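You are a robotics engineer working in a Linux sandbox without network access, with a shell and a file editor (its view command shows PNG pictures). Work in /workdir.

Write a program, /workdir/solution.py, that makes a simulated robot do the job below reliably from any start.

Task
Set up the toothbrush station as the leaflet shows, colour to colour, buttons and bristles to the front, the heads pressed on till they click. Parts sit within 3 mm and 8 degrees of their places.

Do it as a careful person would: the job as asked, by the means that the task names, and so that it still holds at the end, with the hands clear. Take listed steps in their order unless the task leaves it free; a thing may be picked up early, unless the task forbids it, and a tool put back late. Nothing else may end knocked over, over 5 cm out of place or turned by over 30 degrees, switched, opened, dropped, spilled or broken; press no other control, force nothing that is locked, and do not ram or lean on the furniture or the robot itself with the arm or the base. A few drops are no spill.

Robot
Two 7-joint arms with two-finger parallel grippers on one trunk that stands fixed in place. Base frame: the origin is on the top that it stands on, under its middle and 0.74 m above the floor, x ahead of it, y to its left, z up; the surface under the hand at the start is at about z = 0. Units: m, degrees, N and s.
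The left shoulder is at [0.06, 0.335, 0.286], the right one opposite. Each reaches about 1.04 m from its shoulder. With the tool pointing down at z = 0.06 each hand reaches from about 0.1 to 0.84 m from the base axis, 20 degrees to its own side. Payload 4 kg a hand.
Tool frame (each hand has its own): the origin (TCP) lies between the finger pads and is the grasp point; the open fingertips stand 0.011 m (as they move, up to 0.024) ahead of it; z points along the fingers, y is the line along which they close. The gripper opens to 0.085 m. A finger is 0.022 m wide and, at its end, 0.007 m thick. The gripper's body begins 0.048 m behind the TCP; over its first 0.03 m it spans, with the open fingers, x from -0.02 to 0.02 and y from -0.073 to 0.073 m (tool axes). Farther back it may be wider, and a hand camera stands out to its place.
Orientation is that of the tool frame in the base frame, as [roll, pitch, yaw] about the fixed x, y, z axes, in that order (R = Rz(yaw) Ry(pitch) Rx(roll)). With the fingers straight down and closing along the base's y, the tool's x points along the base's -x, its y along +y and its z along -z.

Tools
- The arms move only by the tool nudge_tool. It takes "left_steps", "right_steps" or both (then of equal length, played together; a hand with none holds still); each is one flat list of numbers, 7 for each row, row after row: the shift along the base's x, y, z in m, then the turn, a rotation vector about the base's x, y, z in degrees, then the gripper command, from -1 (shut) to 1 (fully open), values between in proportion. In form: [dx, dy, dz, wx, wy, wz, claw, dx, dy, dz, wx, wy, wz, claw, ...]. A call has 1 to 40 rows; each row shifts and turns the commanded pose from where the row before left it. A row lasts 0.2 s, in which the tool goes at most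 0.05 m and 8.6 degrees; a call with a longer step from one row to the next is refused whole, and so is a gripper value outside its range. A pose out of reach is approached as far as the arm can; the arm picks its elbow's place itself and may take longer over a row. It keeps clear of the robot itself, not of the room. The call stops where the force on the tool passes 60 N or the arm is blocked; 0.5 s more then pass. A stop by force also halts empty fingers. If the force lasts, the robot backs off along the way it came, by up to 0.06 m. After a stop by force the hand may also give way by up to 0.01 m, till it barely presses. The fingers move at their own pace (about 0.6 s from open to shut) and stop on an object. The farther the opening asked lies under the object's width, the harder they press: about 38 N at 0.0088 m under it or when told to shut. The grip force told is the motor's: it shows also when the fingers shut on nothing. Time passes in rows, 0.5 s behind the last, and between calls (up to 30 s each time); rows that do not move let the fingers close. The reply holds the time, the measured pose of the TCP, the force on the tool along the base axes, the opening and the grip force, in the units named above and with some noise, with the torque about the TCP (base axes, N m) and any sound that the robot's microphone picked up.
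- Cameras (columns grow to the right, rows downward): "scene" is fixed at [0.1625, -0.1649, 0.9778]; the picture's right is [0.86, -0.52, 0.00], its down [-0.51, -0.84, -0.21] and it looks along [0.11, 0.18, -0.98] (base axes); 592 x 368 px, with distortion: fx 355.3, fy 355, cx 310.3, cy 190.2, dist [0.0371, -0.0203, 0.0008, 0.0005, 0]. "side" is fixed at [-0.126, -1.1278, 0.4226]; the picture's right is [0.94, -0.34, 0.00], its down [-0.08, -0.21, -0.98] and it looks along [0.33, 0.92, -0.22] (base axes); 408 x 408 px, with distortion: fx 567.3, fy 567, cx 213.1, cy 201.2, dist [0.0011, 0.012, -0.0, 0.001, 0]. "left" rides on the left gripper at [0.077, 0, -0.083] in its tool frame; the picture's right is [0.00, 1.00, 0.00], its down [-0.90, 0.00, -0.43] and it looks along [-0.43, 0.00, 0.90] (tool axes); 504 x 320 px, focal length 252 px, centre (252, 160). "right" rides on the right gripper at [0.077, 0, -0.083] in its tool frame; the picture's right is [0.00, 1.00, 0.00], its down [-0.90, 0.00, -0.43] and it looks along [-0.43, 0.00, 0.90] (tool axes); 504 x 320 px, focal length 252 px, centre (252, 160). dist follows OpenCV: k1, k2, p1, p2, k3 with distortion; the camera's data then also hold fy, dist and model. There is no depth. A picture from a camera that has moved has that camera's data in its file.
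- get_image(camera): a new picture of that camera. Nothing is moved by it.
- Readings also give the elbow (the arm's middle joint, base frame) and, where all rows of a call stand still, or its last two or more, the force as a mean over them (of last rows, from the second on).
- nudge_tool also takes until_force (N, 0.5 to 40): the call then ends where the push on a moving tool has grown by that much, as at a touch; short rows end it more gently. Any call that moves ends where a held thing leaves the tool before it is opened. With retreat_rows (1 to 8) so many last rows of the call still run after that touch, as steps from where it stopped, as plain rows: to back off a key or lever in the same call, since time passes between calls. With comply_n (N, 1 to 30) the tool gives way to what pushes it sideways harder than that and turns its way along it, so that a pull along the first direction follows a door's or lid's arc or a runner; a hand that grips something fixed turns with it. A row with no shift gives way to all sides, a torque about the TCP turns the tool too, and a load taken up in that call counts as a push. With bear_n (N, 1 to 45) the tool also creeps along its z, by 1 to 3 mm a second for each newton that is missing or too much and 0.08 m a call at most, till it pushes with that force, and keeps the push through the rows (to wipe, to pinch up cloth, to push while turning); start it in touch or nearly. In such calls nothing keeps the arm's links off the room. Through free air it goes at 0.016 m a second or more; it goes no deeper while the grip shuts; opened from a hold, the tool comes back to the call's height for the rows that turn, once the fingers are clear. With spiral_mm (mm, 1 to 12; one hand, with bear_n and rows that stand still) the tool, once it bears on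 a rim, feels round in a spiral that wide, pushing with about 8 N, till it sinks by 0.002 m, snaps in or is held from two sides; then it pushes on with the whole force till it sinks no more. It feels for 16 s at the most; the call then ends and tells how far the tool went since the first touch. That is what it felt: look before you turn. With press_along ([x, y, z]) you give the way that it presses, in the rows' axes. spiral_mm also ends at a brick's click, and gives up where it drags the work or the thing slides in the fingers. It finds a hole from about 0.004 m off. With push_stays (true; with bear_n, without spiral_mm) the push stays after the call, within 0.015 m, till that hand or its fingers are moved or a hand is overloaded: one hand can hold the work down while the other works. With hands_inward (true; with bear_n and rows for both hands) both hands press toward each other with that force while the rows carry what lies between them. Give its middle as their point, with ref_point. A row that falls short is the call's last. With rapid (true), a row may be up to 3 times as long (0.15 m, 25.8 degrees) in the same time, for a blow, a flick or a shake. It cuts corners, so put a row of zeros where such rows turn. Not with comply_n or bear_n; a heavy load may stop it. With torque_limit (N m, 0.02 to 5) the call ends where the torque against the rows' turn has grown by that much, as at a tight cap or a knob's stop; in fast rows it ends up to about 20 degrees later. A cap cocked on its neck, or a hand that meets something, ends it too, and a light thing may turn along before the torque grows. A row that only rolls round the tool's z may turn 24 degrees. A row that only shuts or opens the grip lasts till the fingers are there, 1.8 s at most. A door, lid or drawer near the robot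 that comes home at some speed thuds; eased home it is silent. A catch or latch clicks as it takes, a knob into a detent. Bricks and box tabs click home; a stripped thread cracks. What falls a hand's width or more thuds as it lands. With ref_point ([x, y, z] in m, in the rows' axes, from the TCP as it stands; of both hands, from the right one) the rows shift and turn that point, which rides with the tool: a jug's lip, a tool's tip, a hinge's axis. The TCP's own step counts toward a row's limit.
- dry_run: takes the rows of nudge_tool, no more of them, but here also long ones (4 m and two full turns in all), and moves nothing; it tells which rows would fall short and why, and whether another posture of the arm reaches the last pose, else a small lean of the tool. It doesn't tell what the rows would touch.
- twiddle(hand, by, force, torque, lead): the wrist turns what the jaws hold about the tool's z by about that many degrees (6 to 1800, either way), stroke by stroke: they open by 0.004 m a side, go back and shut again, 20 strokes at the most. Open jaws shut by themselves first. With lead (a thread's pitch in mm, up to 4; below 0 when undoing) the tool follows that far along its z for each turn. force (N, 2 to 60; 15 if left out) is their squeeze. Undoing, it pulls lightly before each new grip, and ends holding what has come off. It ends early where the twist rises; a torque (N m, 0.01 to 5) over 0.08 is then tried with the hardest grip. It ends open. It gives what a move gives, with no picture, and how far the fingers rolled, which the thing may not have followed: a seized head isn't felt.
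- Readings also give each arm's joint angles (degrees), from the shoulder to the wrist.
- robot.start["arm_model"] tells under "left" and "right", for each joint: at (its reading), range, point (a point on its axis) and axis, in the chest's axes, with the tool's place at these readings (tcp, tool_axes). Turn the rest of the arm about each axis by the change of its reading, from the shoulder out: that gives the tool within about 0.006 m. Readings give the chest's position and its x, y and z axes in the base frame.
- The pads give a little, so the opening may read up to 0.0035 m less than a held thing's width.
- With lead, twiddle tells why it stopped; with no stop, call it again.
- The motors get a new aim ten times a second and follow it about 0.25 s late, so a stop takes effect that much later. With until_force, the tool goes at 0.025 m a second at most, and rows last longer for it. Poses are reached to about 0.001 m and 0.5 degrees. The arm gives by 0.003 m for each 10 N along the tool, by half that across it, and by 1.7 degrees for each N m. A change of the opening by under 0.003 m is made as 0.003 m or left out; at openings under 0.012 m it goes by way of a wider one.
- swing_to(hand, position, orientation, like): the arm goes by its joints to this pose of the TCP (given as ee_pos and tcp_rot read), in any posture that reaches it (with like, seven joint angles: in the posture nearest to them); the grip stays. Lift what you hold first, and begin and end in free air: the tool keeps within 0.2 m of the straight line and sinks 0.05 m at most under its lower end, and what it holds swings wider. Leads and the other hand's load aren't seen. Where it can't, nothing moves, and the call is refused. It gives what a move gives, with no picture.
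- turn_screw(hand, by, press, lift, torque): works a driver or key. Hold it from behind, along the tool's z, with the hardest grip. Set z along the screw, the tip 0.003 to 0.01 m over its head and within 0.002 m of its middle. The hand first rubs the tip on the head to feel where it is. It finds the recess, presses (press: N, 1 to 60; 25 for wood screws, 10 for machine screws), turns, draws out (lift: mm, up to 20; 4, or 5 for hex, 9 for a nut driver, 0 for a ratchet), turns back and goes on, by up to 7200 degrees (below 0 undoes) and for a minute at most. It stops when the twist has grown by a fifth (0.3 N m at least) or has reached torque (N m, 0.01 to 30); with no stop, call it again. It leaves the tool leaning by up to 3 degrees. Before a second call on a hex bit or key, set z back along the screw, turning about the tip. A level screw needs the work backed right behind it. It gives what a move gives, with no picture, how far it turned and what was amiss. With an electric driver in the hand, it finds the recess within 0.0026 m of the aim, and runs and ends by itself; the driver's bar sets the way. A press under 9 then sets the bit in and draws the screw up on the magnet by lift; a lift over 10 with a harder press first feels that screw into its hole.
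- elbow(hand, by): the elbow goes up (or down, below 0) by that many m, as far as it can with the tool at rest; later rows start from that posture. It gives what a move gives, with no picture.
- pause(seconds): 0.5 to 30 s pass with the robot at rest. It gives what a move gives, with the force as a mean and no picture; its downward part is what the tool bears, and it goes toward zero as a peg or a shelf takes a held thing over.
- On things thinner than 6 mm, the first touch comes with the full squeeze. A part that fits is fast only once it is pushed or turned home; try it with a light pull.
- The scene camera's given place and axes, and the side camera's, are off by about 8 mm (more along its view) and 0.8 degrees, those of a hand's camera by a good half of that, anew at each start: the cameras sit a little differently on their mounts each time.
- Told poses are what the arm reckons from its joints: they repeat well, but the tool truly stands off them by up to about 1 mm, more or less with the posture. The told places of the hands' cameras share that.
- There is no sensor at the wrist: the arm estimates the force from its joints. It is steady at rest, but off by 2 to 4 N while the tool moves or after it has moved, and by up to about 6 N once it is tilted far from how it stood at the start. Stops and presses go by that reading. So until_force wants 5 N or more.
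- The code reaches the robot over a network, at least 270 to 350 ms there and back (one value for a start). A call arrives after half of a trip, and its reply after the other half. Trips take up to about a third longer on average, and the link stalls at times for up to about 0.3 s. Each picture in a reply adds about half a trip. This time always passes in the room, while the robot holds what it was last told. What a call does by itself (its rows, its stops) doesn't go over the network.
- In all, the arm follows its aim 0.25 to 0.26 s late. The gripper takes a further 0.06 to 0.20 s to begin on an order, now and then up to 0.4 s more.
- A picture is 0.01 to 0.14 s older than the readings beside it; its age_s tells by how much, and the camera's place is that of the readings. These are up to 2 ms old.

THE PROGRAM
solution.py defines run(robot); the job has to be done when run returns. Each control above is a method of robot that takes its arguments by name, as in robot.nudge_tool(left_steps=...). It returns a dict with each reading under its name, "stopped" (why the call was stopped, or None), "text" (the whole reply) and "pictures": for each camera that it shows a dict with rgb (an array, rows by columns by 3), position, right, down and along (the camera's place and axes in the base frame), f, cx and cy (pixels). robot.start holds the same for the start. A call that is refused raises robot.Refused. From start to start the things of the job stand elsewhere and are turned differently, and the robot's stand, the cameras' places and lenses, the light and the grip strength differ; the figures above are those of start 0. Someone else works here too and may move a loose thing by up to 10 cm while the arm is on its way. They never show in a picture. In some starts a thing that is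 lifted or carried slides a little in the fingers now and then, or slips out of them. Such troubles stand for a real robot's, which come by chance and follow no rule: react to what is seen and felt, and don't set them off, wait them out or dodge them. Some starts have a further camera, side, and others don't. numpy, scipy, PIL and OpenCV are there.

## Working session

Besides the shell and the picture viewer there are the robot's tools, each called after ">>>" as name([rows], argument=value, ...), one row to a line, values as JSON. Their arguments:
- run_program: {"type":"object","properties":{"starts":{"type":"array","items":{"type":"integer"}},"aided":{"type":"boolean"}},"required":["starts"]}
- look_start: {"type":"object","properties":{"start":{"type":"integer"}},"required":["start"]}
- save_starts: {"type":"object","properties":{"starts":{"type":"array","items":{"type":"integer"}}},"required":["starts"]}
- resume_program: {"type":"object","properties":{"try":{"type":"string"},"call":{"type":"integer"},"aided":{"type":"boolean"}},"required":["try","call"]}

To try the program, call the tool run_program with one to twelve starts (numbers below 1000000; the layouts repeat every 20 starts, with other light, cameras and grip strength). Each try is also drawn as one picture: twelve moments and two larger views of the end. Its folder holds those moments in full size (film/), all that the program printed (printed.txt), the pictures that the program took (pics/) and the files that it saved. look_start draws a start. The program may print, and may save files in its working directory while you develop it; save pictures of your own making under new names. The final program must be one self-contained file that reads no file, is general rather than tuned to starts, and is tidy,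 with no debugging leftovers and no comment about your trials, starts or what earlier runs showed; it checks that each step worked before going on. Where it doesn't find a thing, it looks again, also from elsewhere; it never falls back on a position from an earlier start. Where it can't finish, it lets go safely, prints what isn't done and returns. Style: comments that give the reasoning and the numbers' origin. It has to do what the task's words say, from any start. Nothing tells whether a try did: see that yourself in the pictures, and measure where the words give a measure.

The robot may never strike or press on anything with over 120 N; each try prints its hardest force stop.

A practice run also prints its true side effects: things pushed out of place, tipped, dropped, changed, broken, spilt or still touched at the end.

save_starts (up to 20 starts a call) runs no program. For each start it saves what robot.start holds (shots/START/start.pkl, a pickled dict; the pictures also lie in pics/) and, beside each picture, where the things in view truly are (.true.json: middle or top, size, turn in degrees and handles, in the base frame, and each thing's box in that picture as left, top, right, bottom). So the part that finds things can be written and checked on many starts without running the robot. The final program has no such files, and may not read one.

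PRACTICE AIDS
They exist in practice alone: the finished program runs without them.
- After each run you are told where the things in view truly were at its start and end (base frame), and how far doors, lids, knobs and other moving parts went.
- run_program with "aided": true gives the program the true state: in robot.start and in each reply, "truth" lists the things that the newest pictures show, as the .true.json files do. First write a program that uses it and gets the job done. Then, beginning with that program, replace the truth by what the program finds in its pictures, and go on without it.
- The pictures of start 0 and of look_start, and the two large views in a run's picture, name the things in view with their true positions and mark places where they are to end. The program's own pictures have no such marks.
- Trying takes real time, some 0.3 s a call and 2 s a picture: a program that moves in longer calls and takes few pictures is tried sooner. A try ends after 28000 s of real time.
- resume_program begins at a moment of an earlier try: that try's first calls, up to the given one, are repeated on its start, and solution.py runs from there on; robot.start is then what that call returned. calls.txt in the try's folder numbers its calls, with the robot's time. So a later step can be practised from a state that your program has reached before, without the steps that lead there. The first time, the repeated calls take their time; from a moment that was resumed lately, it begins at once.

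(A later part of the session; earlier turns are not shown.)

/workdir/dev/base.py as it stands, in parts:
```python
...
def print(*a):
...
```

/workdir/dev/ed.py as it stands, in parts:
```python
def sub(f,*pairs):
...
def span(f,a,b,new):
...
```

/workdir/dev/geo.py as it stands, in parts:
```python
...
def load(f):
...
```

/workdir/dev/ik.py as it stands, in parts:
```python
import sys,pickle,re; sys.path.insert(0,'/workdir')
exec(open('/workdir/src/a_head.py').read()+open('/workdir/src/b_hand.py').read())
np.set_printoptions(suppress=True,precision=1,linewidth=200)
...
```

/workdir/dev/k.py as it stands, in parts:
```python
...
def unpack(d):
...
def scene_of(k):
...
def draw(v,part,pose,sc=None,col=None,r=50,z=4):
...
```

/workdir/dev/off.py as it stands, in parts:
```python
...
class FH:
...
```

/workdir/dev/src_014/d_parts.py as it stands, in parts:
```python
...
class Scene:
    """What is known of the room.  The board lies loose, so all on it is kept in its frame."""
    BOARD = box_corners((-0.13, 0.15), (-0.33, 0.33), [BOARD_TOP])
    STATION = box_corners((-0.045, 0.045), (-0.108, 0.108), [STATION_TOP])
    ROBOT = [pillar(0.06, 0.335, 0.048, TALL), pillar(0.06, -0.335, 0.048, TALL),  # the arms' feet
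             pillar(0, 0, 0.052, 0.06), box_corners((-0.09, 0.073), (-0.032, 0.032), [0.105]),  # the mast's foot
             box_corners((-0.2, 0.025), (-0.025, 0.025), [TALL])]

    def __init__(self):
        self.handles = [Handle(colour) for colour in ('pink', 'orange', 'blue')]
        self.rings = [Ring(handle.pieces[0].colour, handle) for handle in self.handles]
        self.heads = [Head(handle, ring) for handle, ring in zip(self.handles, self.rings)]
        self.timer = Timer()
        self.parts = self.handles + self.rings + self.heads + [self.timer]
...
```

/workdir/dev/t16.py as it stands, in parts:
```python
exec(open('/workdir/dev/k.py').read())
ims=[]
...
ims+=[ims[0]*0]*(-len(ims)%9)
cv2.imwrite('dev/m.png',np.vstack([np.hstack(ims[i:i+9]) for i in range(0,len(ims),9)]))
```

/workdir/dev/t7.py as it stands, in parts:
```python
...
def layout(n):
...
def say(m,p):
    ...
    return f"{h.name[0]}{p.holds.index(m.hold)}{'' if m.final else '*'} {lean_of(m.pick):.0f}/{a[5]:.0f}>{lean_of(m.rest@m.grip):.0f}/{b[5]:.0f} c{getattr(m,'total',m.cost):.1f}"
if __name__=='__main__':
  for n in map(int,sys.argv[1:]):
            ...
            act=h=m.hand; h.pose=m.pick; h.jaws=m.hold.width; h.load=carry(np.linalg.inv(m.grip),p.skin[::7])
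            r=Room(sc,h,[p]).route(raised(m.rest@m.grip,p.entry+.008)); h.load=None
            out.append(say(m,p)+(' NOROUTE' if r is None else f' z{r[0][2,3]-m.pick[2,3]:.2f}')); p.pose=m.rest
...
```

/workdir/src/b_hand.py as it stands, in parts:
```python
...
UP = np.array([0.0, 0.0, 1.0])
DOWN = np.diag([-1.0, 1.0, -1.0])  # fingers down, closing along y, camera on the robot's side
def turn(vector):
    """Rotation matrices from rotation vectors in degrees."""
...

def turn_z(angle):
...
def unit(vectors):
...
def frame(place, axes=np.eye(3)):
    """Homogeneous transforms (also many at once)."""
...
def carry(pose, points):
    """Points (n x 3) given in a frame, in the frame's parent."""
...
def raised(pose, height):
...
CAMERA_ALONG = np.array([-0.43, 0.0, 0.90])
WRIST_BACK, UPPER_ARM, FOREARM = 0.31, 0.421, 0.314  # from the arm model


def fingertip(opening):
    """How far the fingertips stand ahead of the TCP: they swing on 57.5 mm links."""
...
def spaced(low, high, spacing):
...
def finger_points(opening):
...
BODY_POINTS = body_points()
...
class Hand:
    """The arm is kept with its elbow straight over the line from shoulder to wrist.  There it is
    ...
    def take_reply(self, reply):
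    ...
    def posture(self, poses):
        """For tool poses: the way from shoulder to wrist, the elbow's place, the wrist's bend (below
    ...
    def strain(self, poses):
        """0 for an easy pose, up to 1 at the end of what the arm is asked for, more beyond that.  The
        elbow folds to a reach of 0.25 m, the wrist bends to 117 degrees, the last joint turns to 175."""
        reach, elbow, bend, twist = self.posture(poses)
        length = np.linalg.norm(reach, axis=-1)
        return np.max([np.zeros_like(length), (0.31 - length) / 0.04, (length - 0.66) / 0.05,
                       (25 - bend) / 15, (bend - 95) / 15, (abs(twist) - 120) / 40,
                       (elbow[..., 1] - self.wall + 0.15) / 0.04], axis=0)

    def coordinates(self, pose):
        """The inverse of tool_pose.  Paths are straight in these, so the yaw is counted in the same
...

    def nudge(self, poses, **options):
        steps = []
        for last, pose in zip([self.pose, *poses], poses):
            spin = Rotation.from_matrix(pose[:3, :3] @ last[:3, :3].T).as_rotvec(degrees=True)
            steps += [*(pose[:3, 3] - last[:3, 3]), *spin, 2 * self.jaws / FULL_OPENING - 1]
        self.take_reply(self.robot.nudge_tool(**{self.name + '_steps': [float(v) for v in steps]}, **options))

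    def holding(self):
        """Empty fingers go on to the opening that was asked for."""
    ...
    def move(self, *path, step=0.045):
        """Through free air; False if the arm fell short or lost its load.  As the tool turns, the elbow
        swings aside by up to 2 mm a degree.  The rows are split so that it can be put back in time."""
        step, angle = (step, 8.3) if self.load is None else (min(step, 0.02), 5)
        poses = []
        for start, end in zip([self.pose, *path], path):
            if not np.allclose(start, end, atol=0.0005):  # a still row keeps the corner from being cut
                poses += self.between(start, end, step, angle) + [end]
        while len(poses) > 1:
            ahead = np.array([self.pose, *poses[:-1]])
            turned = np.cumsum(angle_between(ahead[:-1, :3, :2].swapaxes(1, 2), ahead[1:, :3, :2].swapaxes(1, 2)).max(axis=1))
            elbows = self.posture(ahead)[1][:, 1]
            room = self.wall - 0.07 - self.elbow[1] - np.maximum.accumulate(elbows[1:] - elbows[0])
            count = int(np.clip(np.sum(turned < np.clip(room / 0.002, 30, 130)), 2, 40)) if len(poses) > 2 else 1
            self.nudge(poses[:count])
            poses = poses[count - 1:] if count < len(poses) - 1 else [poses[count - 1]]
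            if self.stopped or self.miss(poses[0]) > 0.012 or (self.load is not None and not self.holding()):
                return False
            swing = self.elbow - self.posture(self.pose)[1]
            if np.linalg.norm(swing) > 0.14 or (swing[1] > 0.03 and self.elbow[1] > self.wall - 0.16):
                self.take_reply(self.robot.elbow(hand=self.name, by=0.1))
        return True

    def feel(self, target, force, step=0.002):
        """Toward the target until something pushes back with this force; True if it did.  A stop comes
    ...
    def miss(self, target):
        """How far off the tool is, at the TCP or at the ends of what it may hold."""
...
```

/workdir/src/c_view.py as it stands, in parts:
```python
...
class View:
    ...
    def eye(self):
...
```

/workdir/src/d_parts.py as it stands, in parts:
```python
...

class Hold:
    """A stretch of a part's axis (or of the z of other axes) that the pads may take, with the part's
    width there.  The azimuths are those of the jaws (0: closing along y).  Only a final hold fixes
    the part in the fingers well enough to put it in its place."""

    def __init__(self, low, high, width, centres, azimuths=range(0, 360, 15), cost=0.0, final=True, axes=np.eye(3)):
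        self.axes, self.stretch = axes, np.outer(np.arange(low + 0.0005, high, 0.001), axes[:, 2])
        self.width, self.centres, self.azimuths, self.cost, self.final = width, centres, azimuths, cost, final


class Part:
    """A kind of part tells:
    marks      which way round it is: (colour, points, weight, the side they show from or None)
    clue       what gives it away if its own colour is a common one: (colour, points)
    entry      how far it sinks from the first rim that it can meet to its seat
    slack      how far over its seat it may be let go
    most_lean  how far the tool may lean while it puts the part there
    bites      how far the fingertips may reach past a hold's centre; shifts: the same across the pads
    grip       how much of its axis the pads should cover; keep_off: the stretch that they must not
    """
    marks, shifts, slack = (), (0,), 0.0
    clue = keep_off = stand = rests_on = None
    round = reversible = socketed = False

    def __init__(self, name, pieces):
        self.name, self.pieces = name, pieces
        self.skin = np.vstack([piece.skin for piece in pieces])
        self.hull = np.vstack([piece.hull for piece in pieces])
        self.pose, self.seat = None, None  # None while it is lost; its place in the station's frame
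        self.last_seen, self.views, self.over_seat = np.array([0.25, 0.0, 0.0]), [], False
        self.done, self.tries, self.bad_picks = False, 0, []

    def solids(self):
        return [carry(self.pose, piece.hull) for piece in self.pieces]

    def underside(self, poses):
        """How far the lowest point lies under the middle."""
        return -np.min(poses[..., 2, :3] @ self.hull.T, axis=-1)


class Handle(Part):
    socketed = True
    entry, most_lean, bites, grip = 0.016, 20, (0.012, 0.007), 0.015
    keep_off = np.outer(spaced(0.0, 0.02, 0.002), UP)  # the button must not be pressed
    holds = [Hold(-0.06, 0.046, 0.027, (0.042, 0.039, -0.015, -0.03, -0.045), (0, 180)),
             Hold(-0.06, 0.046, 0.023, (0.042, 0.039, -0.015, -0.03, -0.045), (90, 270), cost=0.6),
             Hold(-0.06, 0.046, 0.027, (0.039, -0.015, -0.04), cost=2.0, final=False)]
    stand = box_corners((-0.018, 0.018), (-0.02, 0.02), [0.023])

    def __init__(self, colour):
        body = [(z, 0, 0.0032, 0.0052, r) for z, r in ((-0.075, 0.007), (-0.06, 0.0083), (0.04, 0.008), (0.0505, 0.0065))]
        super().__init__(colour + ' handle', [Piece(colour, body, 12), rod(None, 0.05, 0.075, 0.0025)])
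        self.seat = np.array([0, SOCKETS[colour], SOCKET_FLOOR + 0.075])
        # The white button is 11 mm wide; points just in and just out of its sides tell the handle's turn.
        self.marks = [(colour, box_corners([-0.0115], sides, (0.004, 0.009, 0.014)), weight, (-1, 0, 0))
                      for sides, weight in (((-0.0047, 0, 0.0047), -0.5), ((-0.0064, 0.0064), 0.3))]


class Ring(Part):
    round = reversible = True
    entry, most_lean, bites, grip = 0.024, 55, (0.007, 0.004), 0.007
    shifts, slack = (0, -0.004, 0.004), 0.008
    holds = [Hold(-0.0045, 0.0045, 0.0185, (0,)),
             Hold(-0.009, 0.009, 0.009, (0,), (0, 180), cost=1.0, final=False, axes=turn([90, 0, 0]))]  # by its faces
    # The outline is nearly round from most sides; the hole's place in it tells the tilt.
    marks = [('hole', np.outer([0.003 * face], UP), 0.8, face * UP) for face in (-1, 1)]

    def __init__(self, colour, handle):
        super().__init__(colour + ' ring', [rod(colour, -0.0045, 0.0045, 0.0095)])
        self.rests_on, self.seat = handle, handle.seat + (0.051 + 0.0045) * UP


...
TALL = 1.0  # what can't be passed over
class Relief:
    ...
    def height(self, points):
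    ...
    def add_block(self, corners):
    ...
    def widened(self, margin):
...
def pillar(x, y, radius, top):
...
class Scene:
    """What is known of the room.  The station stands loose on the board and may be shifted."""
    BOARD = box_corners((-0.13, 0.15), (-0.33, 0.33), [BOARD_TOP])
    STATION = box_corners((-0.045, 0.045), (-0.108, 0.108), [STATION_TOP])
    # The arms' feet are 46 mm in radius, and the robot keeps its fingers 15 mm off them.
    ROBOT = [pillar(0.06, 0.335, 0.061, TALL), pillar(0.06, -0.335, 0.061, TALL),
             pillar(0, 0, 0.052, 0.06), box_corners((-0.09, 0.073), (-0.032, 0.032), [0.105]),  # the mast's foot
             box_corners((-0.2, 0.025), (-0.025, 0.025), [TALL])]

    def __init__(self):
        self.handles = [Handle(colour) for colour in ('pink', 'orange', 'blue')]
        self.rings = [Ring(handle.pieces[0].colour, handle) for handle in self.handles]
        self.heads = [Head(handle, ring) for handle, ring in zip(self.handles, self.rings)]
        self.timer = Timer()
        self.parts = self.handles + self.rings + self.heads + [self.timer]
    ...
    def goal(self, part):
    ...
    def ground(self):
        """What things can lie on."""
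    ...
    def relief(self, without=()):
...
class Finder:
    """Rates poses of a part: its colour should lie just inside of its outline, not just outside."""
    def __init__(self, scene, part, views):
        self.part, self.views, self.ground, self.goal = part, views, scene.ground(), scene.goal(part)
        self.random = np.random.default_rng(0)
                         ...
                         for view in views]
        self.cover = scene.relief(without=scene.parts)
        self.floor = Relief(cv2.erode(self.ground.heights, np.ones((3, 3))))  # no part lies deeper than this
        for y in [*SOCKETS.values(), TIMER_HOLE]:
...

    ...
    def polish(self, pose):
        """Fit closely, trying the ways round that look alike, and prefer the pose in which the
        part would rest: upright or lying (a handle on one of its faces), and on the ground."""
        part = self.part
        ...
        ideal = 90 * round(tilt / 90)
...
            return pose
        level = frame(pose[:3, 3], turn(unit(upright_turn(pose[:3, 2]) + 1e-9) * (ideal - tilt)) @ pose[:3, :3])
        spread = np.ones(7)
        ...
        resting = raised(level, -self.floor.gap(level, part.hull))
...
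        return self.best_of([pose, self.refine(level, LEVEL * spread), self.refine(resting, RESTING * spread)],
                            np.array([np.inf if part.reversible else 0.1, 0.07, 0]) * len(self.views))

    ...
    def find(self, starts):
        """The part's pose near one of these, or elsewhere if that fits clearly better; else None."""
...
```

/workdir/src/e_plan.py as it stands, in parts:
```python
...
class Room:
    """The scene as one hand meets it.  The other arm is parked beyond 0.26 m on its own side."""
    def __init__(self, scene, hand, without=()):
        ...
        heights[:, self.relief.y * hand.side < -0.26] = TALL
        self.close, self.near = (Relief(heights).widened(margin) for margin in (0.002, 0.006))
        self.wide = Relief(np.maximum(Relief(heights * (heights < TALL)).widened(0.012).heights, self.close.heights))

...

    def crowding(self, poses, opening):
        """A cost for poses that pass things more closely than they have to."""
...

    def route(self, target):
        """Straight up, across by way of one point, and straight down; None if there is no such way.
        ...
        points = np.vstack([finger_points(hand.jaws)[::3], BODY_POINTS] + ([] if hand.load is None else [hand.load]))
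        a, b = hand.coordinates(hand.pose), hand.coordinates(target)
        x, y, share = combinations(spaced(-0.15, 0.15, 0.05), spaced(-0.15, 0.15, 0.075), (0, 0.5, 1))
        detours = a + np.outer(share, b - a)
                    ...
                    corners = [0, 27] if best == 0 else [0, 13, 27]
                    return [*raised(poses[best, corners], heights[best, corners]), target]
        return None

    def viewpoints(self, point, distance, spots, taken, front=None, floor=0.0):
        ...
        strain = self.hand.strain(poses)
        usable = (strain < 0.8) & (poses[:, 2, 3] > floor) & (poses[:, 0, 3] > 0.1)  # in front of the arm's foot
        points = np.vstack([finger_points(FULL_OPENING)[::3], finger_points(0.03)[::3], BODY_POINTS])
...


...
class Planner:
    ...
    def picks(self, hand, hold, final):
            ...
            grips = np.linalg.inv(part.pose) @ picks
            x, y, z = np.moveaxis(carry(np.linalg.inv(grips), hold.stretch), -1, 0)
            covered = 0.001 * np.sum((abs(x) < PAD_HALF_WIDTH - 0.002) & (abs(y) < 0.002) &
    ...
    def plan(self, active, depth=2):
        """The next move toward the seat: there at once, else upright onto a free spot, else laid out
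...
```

```bash
cd /workdir; python3 - <<'E'
exec(open('dev/ed.py').read())
sub('d_parts.py','''    # The arms' feet are 46 mm in radius, and the robot keeps its fingers 15 mm off them.
    ROBOT = [pillar(0.06, 0.335, 0.061, TALL), pillar(0.06, -0.335, 0.061, TALL),
''','''    ROBOT = [pillar(0.06, 0.335, 0.048, TALL), pillar(0.06, -0.335, 0.048, TALL),  # the arms' feet
''')
sub('b_hand.py',"WRIST_BACK, UPPER_ARM, FOREARM = 0.31, 0.421, 0.314  # from the arm model\n",
"WRIST_BACK, UPPER_ARM, FOREARM = 0.31, 0.421, 0.314  # from the arm model\nFOOT_ZONE = 0.06  # the robot keeps its gripper this far from the axis of an arm's foot, but for near the table\n",
"    def nudge(self","""    def over(self, pose, height):
        \"\"\"The pose raised, and moved outward if the fingers or the load are in the zone round the foot.\"\"\"
        points = np.vstack([finger_points(self.jaws)] + ([] if self.load is None else [self.load]))
        lack = FOOT_ZONE + 0.009 - np.linalg.norm((carry(pose, points) - self.shoulder)[:, :2], axis=1).min()
        return frame(max(0, lack) * unit((pose[:3, 3] - self.shoulder) * [1, 1, 0])) @ raised(pose, height)

    def nudge(self""")
span('e_plan.py',"        self.close, self.near = (","    def crowding",'''        self.close, roomy = Relief(heights).widened(0.002), Relief(heights.copy())
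        roomy.add_block(pillar(*hand.shoulder[:2], FOOT_ZONE, TALL))
        self.upper, self.near = roomy.widened(0.002), roomy.widened(0.006)
        self.wide = Relief(np.maximum(Relief(heights * (heights < TALL)).widened(0.012).heights, self.upper.heights))

    def gap(self, poses, opening):
        """How far the gripper could sink from these poses.  The fingers may pass things at 2 mm, and
        their last 20 mm may enter the zone round the foot; the rest is less exactly known and keeps 6 mm."""
        points = finger_points(opening)
        tips = points[:, 2] > fingertip(opening) - 0.02
        return np.min([self.close.gap(poses, points[tips]), self.upper.gap(poses, points[~tips]),
                       self.near.gap(poses, BODY_POINTS) - 0.005], axis=0)

''')
sub('e_plan.py',"        a, b = hand.coordinates(hand.pose), hand.coordinates(target)\n","        start = hand.over(hand.pose, 0.008)\n        a, b = hand.coordinates(start), hand.coordinates(target)\n",
"                    return [*raised(poses[best, corners], heights[best, corners]), target]","                    path = [*raised(poses[best, corners], heights[best, corners]), target]\n                    return path if np.allclose(start[:2, 3], hand.pose[:2, 3]) else [start] + path")
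sub('/workdir/dev/t7.py',"r=Room(sc,h,[p]).route(raised(m.rest@m.grip,p.entry+.008))","r=Room(sc,h,[p]).route(h.over(m.rest@m.grip,p.entry+.008))")
E
cat > dev/t20.py <<'E'
exec(open('/workdir/dev/k.py').read()); exec(open('/workdir/dev/t7.py').read().split("if __name__")[0])
for run,name in (('014_start10','orange ring'),('014_start3','blue ring')):
  K=[k for k in pickle.load(open(f'runs/{run}/keep.pkl','rb')) if k['kind']=='find' and k['part']==name]
  for k in K[:3]:
    sc,p=scene_of(k); p.pose=Finder(sc,p,[unpack(d) for d in k['views']]).find(k['starts']); H=[Hand(Rb,'left'),Hand(Rb,'right')]; H[0].wall=sc.wall; out=[]; t0=time.time(); ax=p.pose[:3,2].round(2)
    for _ in range(3):
        m=Planner(sc,H,p).plan(H[0])
        if m is None: out.append('NONE'); break
        h=m.hand; h.pose=m.pick; h.jaws=m.hold.width; h.load=carry(np.linalg.inv(m.grip),p.skin[::7]); r=Room(sc,h,[p]).route(h.over(m.rest@m.grip,p.entry+.008)); h.load=None
        out.append(say(m,p)+(' NOROUTE' if r is None else ' n%d'%len(r))); p.pose=m.rest
        if m.final: break
    print(name,ax,out,round(time.time()-t0))
E
(OMP_NUM_THREADS=1 python3 dev/t7.py 3 10 6 11 > /tmp/a0 2>&1 & OMP_NUM_THREADS=1 python3 dev/t20.py > /tmp/a1 2>&1; wait); cat /tmp/a0 /tmp/a1 | sed -E 's/[rl]0 [05]\/180>[05]\/180 c-?0.[01] z0.[0-9]+ \| //g' | cut -c1-420
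```

```text
3 7s l0 30/150>30/150 c1.2 z0.17 | r0 0/210>0/210 c0.2 z0.17 | blue ring NONE | r0 25/210>25/135 c0.4 z0.07
10 5s l0 35/180>35/180 c1.3 z0.18 | l0 47/99>45/45 c1.7 z0.17 | l0 30/180>30/180 c1.5 z0.18 | r0 38/265>55/135 c1.3 z0.09
6 10s l0 0/0>0/0 c-0.0 z0.17 | r0 0/150>0/150 c0.1 z0.17 | l0 30/150>30/180 c1.2 z0.18 | r1* 29/177>29/117 c1.5 z0.01 | r0 38/125>55/120 c1.3 z0.09
11 11s r0 0/150>0/150 c0.1 z0.17 | l0 0/15>0/15 c0.1 z0.17 | l0 35/165>35/165 c1.5 z0.18 | l1* 0/180>0/180 c0.6 z0.02 | l0 56/172>35/150 c1.9 z0.12
orange ring [-0.99 -0.11 -0.  ] ['NONE'] 1
orange ring [-0.97 -0.25 -0.  ] ['NONE'] 1
orange ring [-0.97 -0.23  0.  ] ['NONE'] 1
blue ring [-0.39 -0.13  0.91] ['l0* 46/197>20/198 c2.4 n5', 'l0* 46/24>45/30 c1.6 n3', 'l0 0/30>0/30 c-0.0 n3'] 7
blue ring [-0.  0.  1.] ['NONE'] 1
blue ring [-0.  0.  1.] ['l0 40/201>40/195 c2.7 n5'] 1
```

```bash
cd /workdir; cat > dev/t21.py <<'E'
exec(open('/workdir/dev/k.py').read()); exec(open('/workdir/dev/t7.py').read().split("if __name__")[0])
k=[k for k in pickle.load(open(f'runs/014_start10/keep.pkl','rb')) if k['kind']=='find' and k['part']=='orange ring']
ims=[]
for kk in k[:2]:
    sc,p=scene_of(kk); V=[unpack(d) for d in kk['views']]; pose=Finder(sc,p,V).find(kk['starts'])
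    ims+=[draw(v,p,pose,r=35,z=4) for v in V]
cv2.imwrite('dev/m.png',np.hstack(ims))
sc=layout(3); H=[Hand(Rb,'left')]; h=H[0]; h.wall=sc.wall; p=sc.rings[2]
for q in sc.handles: q.pose=sc.goal(q)
room=Room(sc,h,[p]); hold=p.holds[0]; tip=fingertip(hold.width)
for az in range(0,360,15):
  for tilt in (35,40,45,50,55):
    P=frame(p.pose[:3,3],turn_z(az)@turn([0,tilt,0])@DOWN)@frame([0,0,.005-tip]); op=.0285
    if h.strain(P)<1.1:
        P=raised(P,max(0,.0012-room.close.gap(P,finger_points(op))*(room.close.gap(P,finger_points(op))>-.1)))
        pts=finger_points(op); r=lambda Q:np.hypot(*(carry(P,Q)-h.shoulder)[:,:2].T).min()*1e3
        print(az,tilt,'strain %.2f %.2f'%(h.strain(P),h.strain(raised(P,.05))),'r tips %.0f upper %.0f body %.0f'%(r(pts),r(pts[pts[:,2]<fingertip(op)-.02]),r(BODY_POINTS)),'gap %.1f'%(room.gap(P,op)*1e3),'z%.1f'%(P[2,3]*1e3))
E
OMP_NUM_THREADS=1 python3 dev/t21.py | awk '$2==40||$2==45'
```

```text
(no output)
```

View /workdir/dev/m.png

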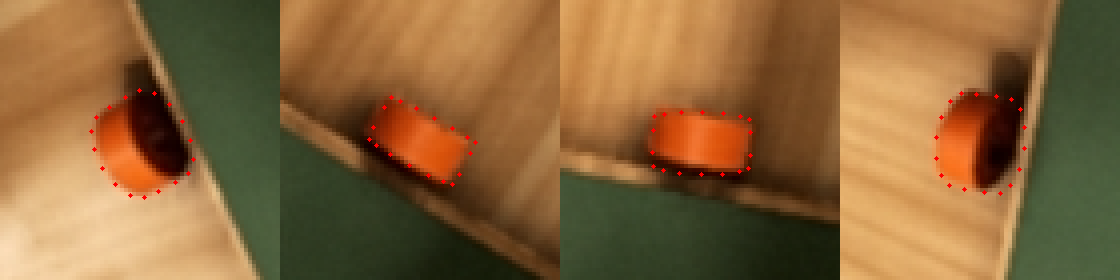

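```bash
cd /workdir; sed -i 's/sc.rings\[2\]/[r for r in sc.rings if "blue" in r.name][0]; print(p.pose[:3,3],p.name)/; s/P=frame(p.pose\[:3,3\],turn_z(az)@turn(\[0,tilt,0\])@DOWN)/P=frame(p.pose[:3,3],turn_z(az)@turn([0,tilt,0])@DOWN@turn_z(180))/' dev/t21.py; OMP_NUM_THREADS=1 python3 dev/t21.py | awk 'NR==1||$2==40||$2==45||$2==35'
```

```text
[0.1 0.4 0. ] blue ring
0 45 strain 0.69 0.79 r tips 48 upper 56 body 75 gap -985.4 z19.4
15 40 strain 0.98 0.96 r tips 52 upper 62 body 79 gap -967.2 z26.5
15 45 strain 0.41 0.47 r tips 52 upper 63 body 87 gap 1.2 z25.9
345 45 strain 1.07 1.17 r tips 46 upper 51 body 61 gap -993.2 z19.4
```

```bash
cd /workdir; python3 - <<'E'
import re
exec(open('dev/ed.py').read())
span('d_parts.py','class Hold:','class Part:','''def stretch(low, high):
    return np.outer(np.arange(low + 0.0005, high, 0.001), UP)


class Hold:
    """Where the pads may take a part: a line of points 1 mm apart, and the part's width there.  The
    centres lie along the z of the axes, the azimuths are those of the jaws about it (0: closing along
    y).  Only a final hold fixes the part in the fingers well enough to put it in its place."""

    def __init__(self, line, width, centres, azimuths=range(0, 360, 15), cost=0.0, final=True, axes=np.eye(3)):
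        self.line, self.width, self.centres, self.azimuths = line, width, centres, azimuths
        self.cost, self.final, self.axes = cost, final, axes


''')
s=open('src/d_parts.py').read()
s=s.replace("Hold(-0.009, 0.009, 0.009, (0,), (0, 180), cost=1.0, final=False, axes=turn([90, 0, 0]))]  # by its faces","Hold(turn_z(np.arange(0, 360, 8)) @ [0.007, 0, 0], 0.009, (0,), (0, 180), cost=1.0, final=False,\n                  axes=turn([90, 0, 0]))]  # by its faces, when it stands on edge")
s=re.sub(r"Hold\((-?[\d.]+), (-?[\d.]+),",r"Hold(stretch(\1, \2),",s)
s=s.replace("keep_off = np.outer(spaced(0.0, 0.02, 0.002), UP)","keep_off = stretch(0, 0.02)")
open('src/d_parts.py','w').write(s)
sub('e_plan.py',"hold.stretch), -1, 0)","hold.line), -1, 0)","usable = (strain < 0.8) &","usable = (strain < 0.7) &")
sub('b_hand.py',"(elbow[..., 1] - self.wall + 0.15) / 0.04]","(elbow[..., 1] - self.wall + 0.16) / 0.075]")
span('b_hand.py','            ahead = np.array([self.pose','        return True\n\n    def feel','''            ahead, before = np.array([self.pose, *poses[:-1]]), self.elbow[1]
            turned = np.cumsum(Rotation.from_matrix(ahead[1:, :3, :3] @ ahead[:-1, :3, :3].swapaxes(1, 2)).magnitude())
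            elbows = self.posture(ahead)[1][:, 1]
            worst = np.maximum.accumulate(before + elbows[1:] - elbows[0] + 0.002 * np.degrees(turned))
            count = min(max(3, np.sum((worst < self.wall - 0.06) & (np.degrees(turned) < 130))), 40, len(poses) - 1)
            self.nudge(poses[:count])
            poses = poses[count - 1:] if count < len(poses) - 1 else [poses[count - 1]]
            if self.stopped or self.miss(poses[0]) > 0.012 or (self.load is not None and not self.holding()):
                return False
            swing = self.elbow - self.posture(self.pose)[1]
            if np.linalg.norm(swing) > 0.14 or (swing[1] > 0.03 and self.elbow[1] > self.wall - 0.16):
                self.take_reply(self.robot.elbow(hand=self.name, by=0.1))
            if self.elbow[1] > max(self.wall - 0.06, before + 0.002):  # 0.04 m from the wall it would touch
                return False
''')
sub('d_parts.py',"        self.cover = scene.relief(without=scene.parts)\n","        self.cover, self.others = scene.relief(without=scene.parts), scene.relief(without=[part])\n",
'''        if abs(tilt - ideal) > (24 if part.reversible else 7):
            return pose
''','''        propped = np.ptp(self.others.height(carry(pose, 1.4 * part.hull))) > 0.004
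        if abs(tilt - ideal) > (7 if not part.reversible else 24 if propped else 45):
            return pose
''',"        # A ring can only lean on something by more than those 24 degrees.\n","",
'''        part would rest: upright or lying (a handle on one of its faces), and on the ground."""''',
'''        part would rest: upright or lying (a handle on one of its faces), and on the ground.  A ring's
        tilt shows poorly; it counts only if something props it, and even the board does by 28 degrees."""''')
E
(OMP_NUM_THREADS=1 python3 dev/t7.py 3 6 11 > /tmp/a0 2>&1 & OMP_NUM_THREADS=1 python3 dev/t20.py > /tmp/a1 2>&1; wait); cat /tmp/a0 /tmp/a1 | sed -E 's/[rl]0 [05]\/180>[05]\/180 c-?0.[01] z0.[0-9]+ \| //g' | cut -c1-420
```

```text
3 7s l0 30/150>30/150 c1.2 z0.17 | r0 0/210>0/210 c0.2 z0.17 | l0 40/210>40/210 c2.0 z0.01 | r0 5/180>5/180 c0.2 z0.17 | r0 25/210>25/135 c0.4 z0.07
6 10s l0 0/0>0/0 c-0.0 z0.17 | r0 0/150>0/150 c0.1 z0.17 | l0 30/150>30/180 c1.2 z0.18 | r1* 29/177>29/117 c1.5 z0.01 | r0 38/125>55/120 c1.3 z0.09
11 11s r0 0/150>0/150 c0.1 z0.17 | l0 0/15>0/15 c0.1 z0.17 | l0 35/165>35/165 c1.5 z0.18 | l1* 0/180>0/180 c0.6 z0.02 | l0 56/172>35/150 c1.9 z0.12
orange ring [-0.99 -0.11 -0.  ] ['l1* 39/96>39/157 c2.1 n4', 'l0 45/248>45/226 c1.3 n4'] 2
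orange ring [-0.97 -0.25 -0.  ] ['l1* 35/105>35/135 c2.1 n3', 'l0 45/223>45/226 c1.0 n3'] 2
orange ring [-0.97 -0.23  0.  ] ['l1* 38/103>38/134 c2.0 n4', 'l0 36/222>55/31 c0.6 n4'] 2
blue ring [-0.  0.  1.] ['l0 40/212>40/210 c1.9 n5'] 1
blue ring [-0.  0.  1.] ['l0 40/207>40/210 c2.2 n5'] 1
blue ring [-0.  0.  1.] ['l0 40/201>40/195 c2.7 n5'] 1
```

```bash
cd /workdir; wc -l src/*; cat dev/mk.sh; cat src/a_head.py; cat src/b_hand.py
```

```text
   18 src/a_head.py
  298 src/b_hand.py
  190 src/c_view.py
  451 src/d_parts.py
  242 src/e_plan.py
  361 src/f_job.py
 1560 total
#!/bin/bash
# mk.sh [python dict]: dev build; mk.sh final: final build
cd /workdir
python3 - "$1" <<'P'
import glob,sys
s='\n\n'.join(open(f).read().rstrip('\n')+'\n' for f in sorted(glob.glob('src/[a-z]_*.py')))
if sys.argv[1]!='final': s+=open('dev/dbg.py').read().replace('#CFG#','CFG = '+(sys.argv[1] or '{}'))
open('solution.py','w').write(s); compile(s,'solution.py','exec')
P
"""Set up the toothbrush station: handles, rings, heads (pressed till they click), sand timer.

Everything is found with the two hand cameras.  They are first calibrated on the station's
coloured socket frames.  Each part is then located by fitting its outline to colour evidence in
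several pictures, and a grasp is chosen that is free of collisions both where the part lies and
where it has to go.  A part that cannot go there in one grasp is first stood up or laid out on a
free spot.  Every step ends with a look, and what is not in its place is done again.

Units are m, degrees and N.  The kit's measures were taken from calibrated close-up pictures,
the gripper's from its data sheet.
"""
from functools import lru_cache

import cv2
import numpy as np
from scipy.optimize import least_squares
from scipy.spatial.transform import Rotation

# ---------------------------------------------------------------------------------------------
# Poses
# ---------------------------------------------------------------------------------------------
UP = np.array([0.0, 0.0, 1.0])
DOWN = np.diag([-1.0, 1.0, -1.0])  # fingers down, closing along y, camera on the robot's side


def turn(vector):
    """Rotation matrices from rotation vectors in degrees."""
    return Rotation.from_rotvec(np.array(vector, float), degrees=True).as_matrix()


def turn_z(angle):
    return turn(np.multiply.outer(angle, UP))


def unit(vectors):
    return vectors / np.linalg.norm(vectors, axis=-1, keepdims=True)


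def angle_between(a, b):
    return np.degrees(np.arccos(np.clip(np.sum(a * b, axis=-1), -1, 1)))


def upright_turn(axis):
    """Rotation vector of the shortest turn that takes the vertical to this axis."""
    return unit(np.cross(UP, axis) + [1e-9, 0, 0]) * angle_between(axis, UP)[..., None]


def frame(place, axes=np.eye(3)):
    """Homogeneous transforms (also many at once)."""
    shape = np.broadcast_shapes(np.shape(place)[:-1], np.shape(axes)[:-2])
    result = np.zeros(shape + (4, 4))
    result[..., :3, :3], result[..., :3, 3], result[..., 3, 3] = axes, place, 1
    return result


def carry(pose, points):
    """Points (n x 3) given in a frame, in the frame's parent."""
    return points @ np.swapaxes(pose[..., :3, :3], -1, -2) + pose[..., None, :3, 3]


def raised(pose, height):
    return frame(np.multiply.outer(height, UP)) @ pose


def tool_pose(coordinates):
    """From (x, y, z, lean about x, lean about y, yaw): DOWN is first yawed, then leant."""
    q = np.array(coordinates, float)
    flat = q.reshape(-1, 6)
    axes = turn(flat[:, [3, 4, 4]] * [1, 1, 0]) @ turn_z(flat[:, 5]) @ DOWN
    return frame(q[..., :3], axes.reshape(q.shape[:-1] + (3, 3)))


def lean_of(poses):
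    return angle_between(poses[..., :3, 2], -UP)


def combinations(*values):
    return [grid.ravel() for grid in np.meshgrid(*[np.array(v, float) for v in values], indexing='ij')]


def ramp(value, low, high):
    return np.clip((value - low) / (high - low), 0, 1)


# ---------------------------------------------------------------------------------------------
# The gripper (tool frame)
# ---------------------------------------------------------------------------------------------
FULL_OPENING = 0.085
PAD_HALF_WIDTH, PAD_LENGTH = 0.011, 0.0375
CAMERA_PLACE = np.array([0.077, 0.0, -0.083])
CAMERA_ALONG = np.array([-0.43, 0.0, 0.90])
WRIST_BACK, UPPER_ARM, FOREARM = 0.31, 0.421, 0.314  # from the arm model
FOOT_ZONE = 0.06  # the robot keeps its gripper this far from the axis of an arm's foot, but for near the table


def fingertip(opening):
    """How far the fingertips stand ahead of the TCP: they swing on 57.5 mm links."""
    return np.sqrt(0.0575 ** 2 - (opening / 2 - 0.0057) ** 2) - 0.033


def box_corners(x, y, z):
    return np.array([[a, b, c] for a in x for b in y for c in z], float)


def finger_blocks(opening):
    """Both fingers as convex blocks, each a pair of rectangles (x range, y range, z)."""
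    inner, tip = opening / 2, fingertip(opening)
    pad, link = (-PAD_HALF_WIDTH, PAD_HALF_WIDTH), (-0.0195, 0.0195)
    blocks = [
        [(pad, (inner, inner + 0.007), tip), (pad, (inner, inner + 0.013), tip - 0.006)],
        [(pad, (inner, inner + 0.013), tip - 0.006), (pad, (inner, inner + 0.014), tip - 0.034)],
        [((-0.0135, 0.0135), (inner + 0.002, inner + 0.016), tip - 0.034),
         ((-0.0135, 0.0135), (inner + 0.002, inner + 0.030), tip - 0.051)],
        [((-0.0135, 0.0135), (inner + 0.015, inner + 0.030), tip - 0.051),
         ((-0.0135, 0.0135), (0.040, 0.073), -0.076)],
        [(link, (inner + 0.002, inner + 0.014), tip - 0.038), (link, (0.006, 0.020), -0.075)],
    ]
    return blocks + [[(x, (-y[1], -y[0]), z) for x, y, z in block] for block in blocks]


def spaced(low, high, spacing):
    return np.linspace(low, high, int(np.ceil(np.max(np.abs(np.subtract(high, low))) / spacing)) + 1)


def block_points(blocks, spacing):
    """Points on the surfaces of such blocks."""
    points = []
    for block in blocks:
        layers = spaced(*[np.r_[x, y, z] for x, y, z in block], spacing)
        for number, (x0, x1, y0, y1, z) in enumerate(layers):
            points += [(x, y, z) for x in spaced(x0, x1, spacing) for y in spaced(y0, y1, spacing)
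                       if number in (0, len(layers) - 1) or x in (x0, x1) or y in (y0, y1)]
    return np.array(points)


@lru_cache(maxsize=None)
def finger_points(opening):
    return block_points(finger_blocks(opening), 0.007)


def body_points():
    boxes = [((-0.02, 0.02), (-0.042, 0.042), (-0.048, -0.078)),  # palm
             ((0.04, 0.10), (-0.02, 0.02), (-0.074, -0.112)),  # camera
             ((-0.062, -0.033), (-0.015, 0.015), (-0.08, -0.122)),  # cable plug
             ((0.03, 0.075), (-0.045, 0.045), (-0.17, -0.20))]  # wrist module
    around = np.linspace(0, 2 * np.pi, 24, endpoint=False)
    tube = [(r * np.cos(a), r * np.sin(a), z) for a in around for r, z in
            [(0.03, -0.076)] + [(0.042 if z > -0.15 else 0.047, z) for z in spaced(-0.076, -0.36, 0.018)]]
    return np.vstack([block_points([[(x, y, z) for z in ends] for x, y, ends in boxes], 0.013), tube])


BODY_POINTS = body_points()


# ---------------------------------------------------------------------------------------------
# One arm with its gripper and camera
# ---------------------------------------------------------------------------------------------
class Hand:
    """The arm is kept with its elbow straight over the line from shoulder to wrist.  There it is
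    clear of the wall, and its joints follow from the tool's pose alone."""

    def __init__(self, robot, name):
        self.robot, self.name = robot, name
        self.side = 1 if name == 'left' else -1
        self.shoulder = np.array([0.06, 0.335 * self.side, 0.286])
        self.park = tool_pose([0.36, 0.36 * self.side, 0.36, 0, 0, 180])  # last joint in mid-range
        self.mount = np.zeros(6)  # the camera's shift (m) and turn (rad) from its told place
        self.white = np.array([225.0, 215.0, 198.0])  # under warm room light, until it is measured
        self.wall = 0.47  # y of the wall on the left: as near as it may be, until the station is found
        self.jaws = FULL_OPENING  # the opening that is asked for
        self.load = None  # points of the held part, in the tool frame
        self.clicks = 0  # how many were heard in this hand's moves
        self.take_reply(robot.start)

    def take_reply(self, reply):
        axes = Rotation.from_euler('xyz', reply[self.name + '_tcp_rot'], degrees=True).as_matrix()
        self.pose = frame(reply[self.name + '_ee_pos'], axes)
        self.opening = reply[self.name + '_opening']
        self.squeeze = reply[self.name + '_finger_force']
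        self.elbow = np.array(reply[self.name + '_elbow'], float)
        self.stopped = reply.get('stopped')
        self.clicks += any('heard' in line and ('snap' in line or 'click' in line)
                           for line in reply.get('text', '').splitlines())

    def posture(self, poses):
        """For tool poses: the way from shoulder to wrist, the elbow's place, the wrist's bend (below
        0 where it would fold the other way) and the last joint's angle."""
        along = poses[..., :3, 2]
        reach = poses[..., :3, 3] - WRIST_BACK * along - self.shoulder
        length = np.linalg.norm(reach, axis=-1, keepdims=True)
        line = reach / length
        across = unit(np.cross(line, UP))
        share = np.clip((FOREARM ** 2 + length ** 2 - UPPER_ARM ** 2) / (2 * FOREARM * length), -1, 1)
        forearm = line * share - np.cross(across, line) * np.sqrt(1 - share ** 2)
        hinge = np.cross(along, forearm)
        bend = angle_between(forearm, along) * np.sign(np.sum(hinge * across, axis=-1))
        twist = np.arctan2(-np.sum(hinge * poses[..., :3, 0], axis=-1), np.sum(hinge * poses[..., :3, 1], axis=-1))
        return reach, self.shoulder + reach - FOREARM * forearm, bend, np.degrees(twist)

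    def strain(self, poses):
        """0 for an easy pose, up to 1 at the end of what the arm is asked for, more beyond that.  The
        elbow folds to a reach of 0.25 m, the wrist bends to 117 degrees, the last joint turns to 175."""
        reach, elbow, bend, twist = self.posture(poses)
        length = np.linalg.norm(reach, axis=-1)
        return np.max([np.zeros_like(length), (0.31 - length) / 0.04, (length - 0.66) / 0.05,
                       (25 - bend) / 15, (bend - 95) / 15, (abs(twist) - 120) / 40,
                       (elbow[..., 1] - self.wall + 0.16) / 0.075], axis=0)

    def coordinates(self, pose):
        """The inverse of tool_pose.  Paths are straight in these, so the yaw is counted in the same
        turn as the last joint: then no path crosses that joint's end."""
        lean = upright_turn(-pose[..., :3, 2])
        level = turn(-lean) @ pose[..., :3, :3] @ DOWN
        reach, _, _, twist = self.posture(pose)
        about = 180 + np.degrees(np.arctan2(reach[..., 1], reach[..., 0])) + twist
        yaw = about + (np.degrees(np.arctan2(level[..., 1, 0], level[..., 0, 0])) - about + 180) % 360 - 180
        return np.concatenate([pose[..., :3, 3], lean[..., :2], yaw[..., None]], axis=-1)

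    def between(self, start, end, step, angle):
        """Poses from just after start to end, at most a step (m) and an angle apart."""
        a, b = self.coordinates(start), self.coordinates(end)
        swing = np.linalg.norm(b[3:5] - a[3:5]) + abs(b[5] - a[5])
        count = int(max(1, np.ceil(np.linalg.norm(b[:3] - a[:3]) / step), np.ceil(swing / angle)))
        return list(tool_pose(np.linspace(a, b, count + 1)[1:]))

    def over(self, pose, height):
        """The pose raised, and moved outward if the fingers or the load are in the zone round the foot."""
        points = np.vstack([finger_points(self.jaws)] + ([] if self.load is None else [self.load]))
        lack = FOOT_ZONE + 0.009 - np.linalg.norm((carry(pose, points) - self.shoulder)[:, :2], axis=1).min()
        return frame(max(0, lack) * unit((pose[:3, 3] - self.shoulder) * [1, 1, 0])) @ raised(pose, height)

    def nudge(self, poses, **options):
        steps = []
        for last, pose in zip([self.pose, *poses], poses):
            spin = Rotation.from_matrix(pose[:3, :3] @ last[:3, :3].T).as_rotvec(degrees=True)
            steps += [*(pose[:3, 3] - last[:3, 3]), *spin, 2 * self.jaws / FULL_OPENING - 1]
        self.take_reply(self.robot.nudge_tool(**{self.name + '_steps': [float(v) for v in steps]}, **options))

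    def holding(self):
        """Empty fingers go on to the opening that was asked for."""
        return self.opening > self.jaws + 0.003 and self.squeeze > 5

    def move(self, *path, step=0.045):
        """Through free air; False if the arm fell short or lost its load.  As the tool turns, the elbow
        swings aside by up to 2 mm a degree.  The rows are split so that it can be put back in time."""
        step, angle = (step, 8.3) if self.load is None else (min(step, 0.02), 5)
        poses = []
        for start, end in zip([self.pose, *path], path):
            if not np.allclose(start, end, atol=0.0005):  # a still row keeps the corner from being cut
                poses += self.between(start, end, step, angle) + [end]
        while len(poses) > 1:
            ahead, before = np.array([self.pose, *poses[:-1]]), self.elbow[1]
            turned = np.cumsum(Rotation.from_matrix(ahead[1:, :3, :3] @ ahead[:-1, :3, :3].swapaxes(1, 2)).magnitude())
            elbows = self.posture(ahead)[1][:, 1]
            worst = np.maximum.accumulate(before + elbows[1:] - elbows[0] + 0.002 * np.degrees(turned))
            count = min(max(3, np.sum((worst < self.wall - 0.06) & (np.degrees(turned) < 130))), 40, len(poses) - 1)
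            self.nudge(poses[:count])
            poses = poses[count - 1:] if count < len(poses) - 1 else [poses[count - 1]]
            if self.stopped or self.miss(poses[0]) > 0.012 or (self.load is not None and not self.holding()):
                return False
            swing = self.elbow - self.posture(self.pose)[1]
            if np.linalg.norm(swing) > 0.14 or (swing[1] > 0.03 and self.elbow[1] > self.wall - 0.16):
                self.take_reply(self.robot.elbow(hand=self.name, by=0.1))
            if self.elbow[1] > max(self.wall - 0.06, before + 0.002):  # 0.04 m from the wall it would touch
                return False
        return True

    def feel(self, target, force, step=0.002):
        """Toward the target until something pushes back with this force; True if it did.  A stop comes
        0.25 s late, so at 2 mm a row the push grows by another 8 N."""
        poses = self.between(self.pose, target, step, 4)
        for first in range(0, len(poses), 40):
            self.nudge(poses[first:first + 40], until_force=force)
            if self.stopped:
                return True
        return False

    def miss(self, target):
        """How far off the tool is, at the TCP or at the ends of what it may hold."""
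        points = np.array([[0, 0, 0], [0, 0, 0.12], [0.05, 0, 0]])
        return np.linalg.norm(carry(self.pose, points) - carry(target, points), axis=1).max()

    def trim(self, target, point=(0, 0, 0)):
        """Bring this point (tool frame) to where the target has it.  The joints' friction leaves 0.5 mm
        at random after every move, so only what is well over that is worth another try."""
        for tolerance in (0.0009, 0.0014, 0.0025):
            if np.linalg.norm((self.pose - target) @ np.r_[point, 1]) < tolerance:
                return True
            if tolerance < 0.002:
                self.nudge(self.between(self.pose, target, 0.01, 4))
        return False

    def set_jaws(self, opening):
        self.jaws = float(np.clip(opening, 0, FULL_OPENING))
        self.nudge([self.pose] * 2)

    def swing_to_park(self):
        """From any posture to the one that the paths are planned for."""
        self.nudge(self.between(self.pose, raised(self.pose, max(0, 0.36 - self.pose[2, 3])), 0.03, 8))
        angles = Rotation.from_matrix(self.park[:3, :3]).as_euler('xyz', degrees=True)
        try:
            self.take_reply(self.robot.swing_to(hand=self.name, position=self.park[:3, 3].tolist(),
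                                                orientation=angles.tolist(), like=[0, 10, 0, 80, 0, 90, 0]))
        except self.robot.Refused:
            self.move(self.park)

    def picture(self):
        return View(self, self.robot.get_image(camera=self.name)['pictures'][self.name])


def looking_at(point, distance, lean_x=0.0, lean_y=0.0, yaw=180.0):
    """The tool poses that have this point in the middle of the hand camera's picture."""
    distance, *angles = np.broadcast_arrays(distance, 0, 0, 0, lean_x, lean_y, yaw)
    offset = CAMERA_PLACE + np.multiply.outer(distance, CAMERA_ALONG)
    return frame(point) @ tool_pose(np.stack(angles, axis=-1)) @ frame(-offset)
```

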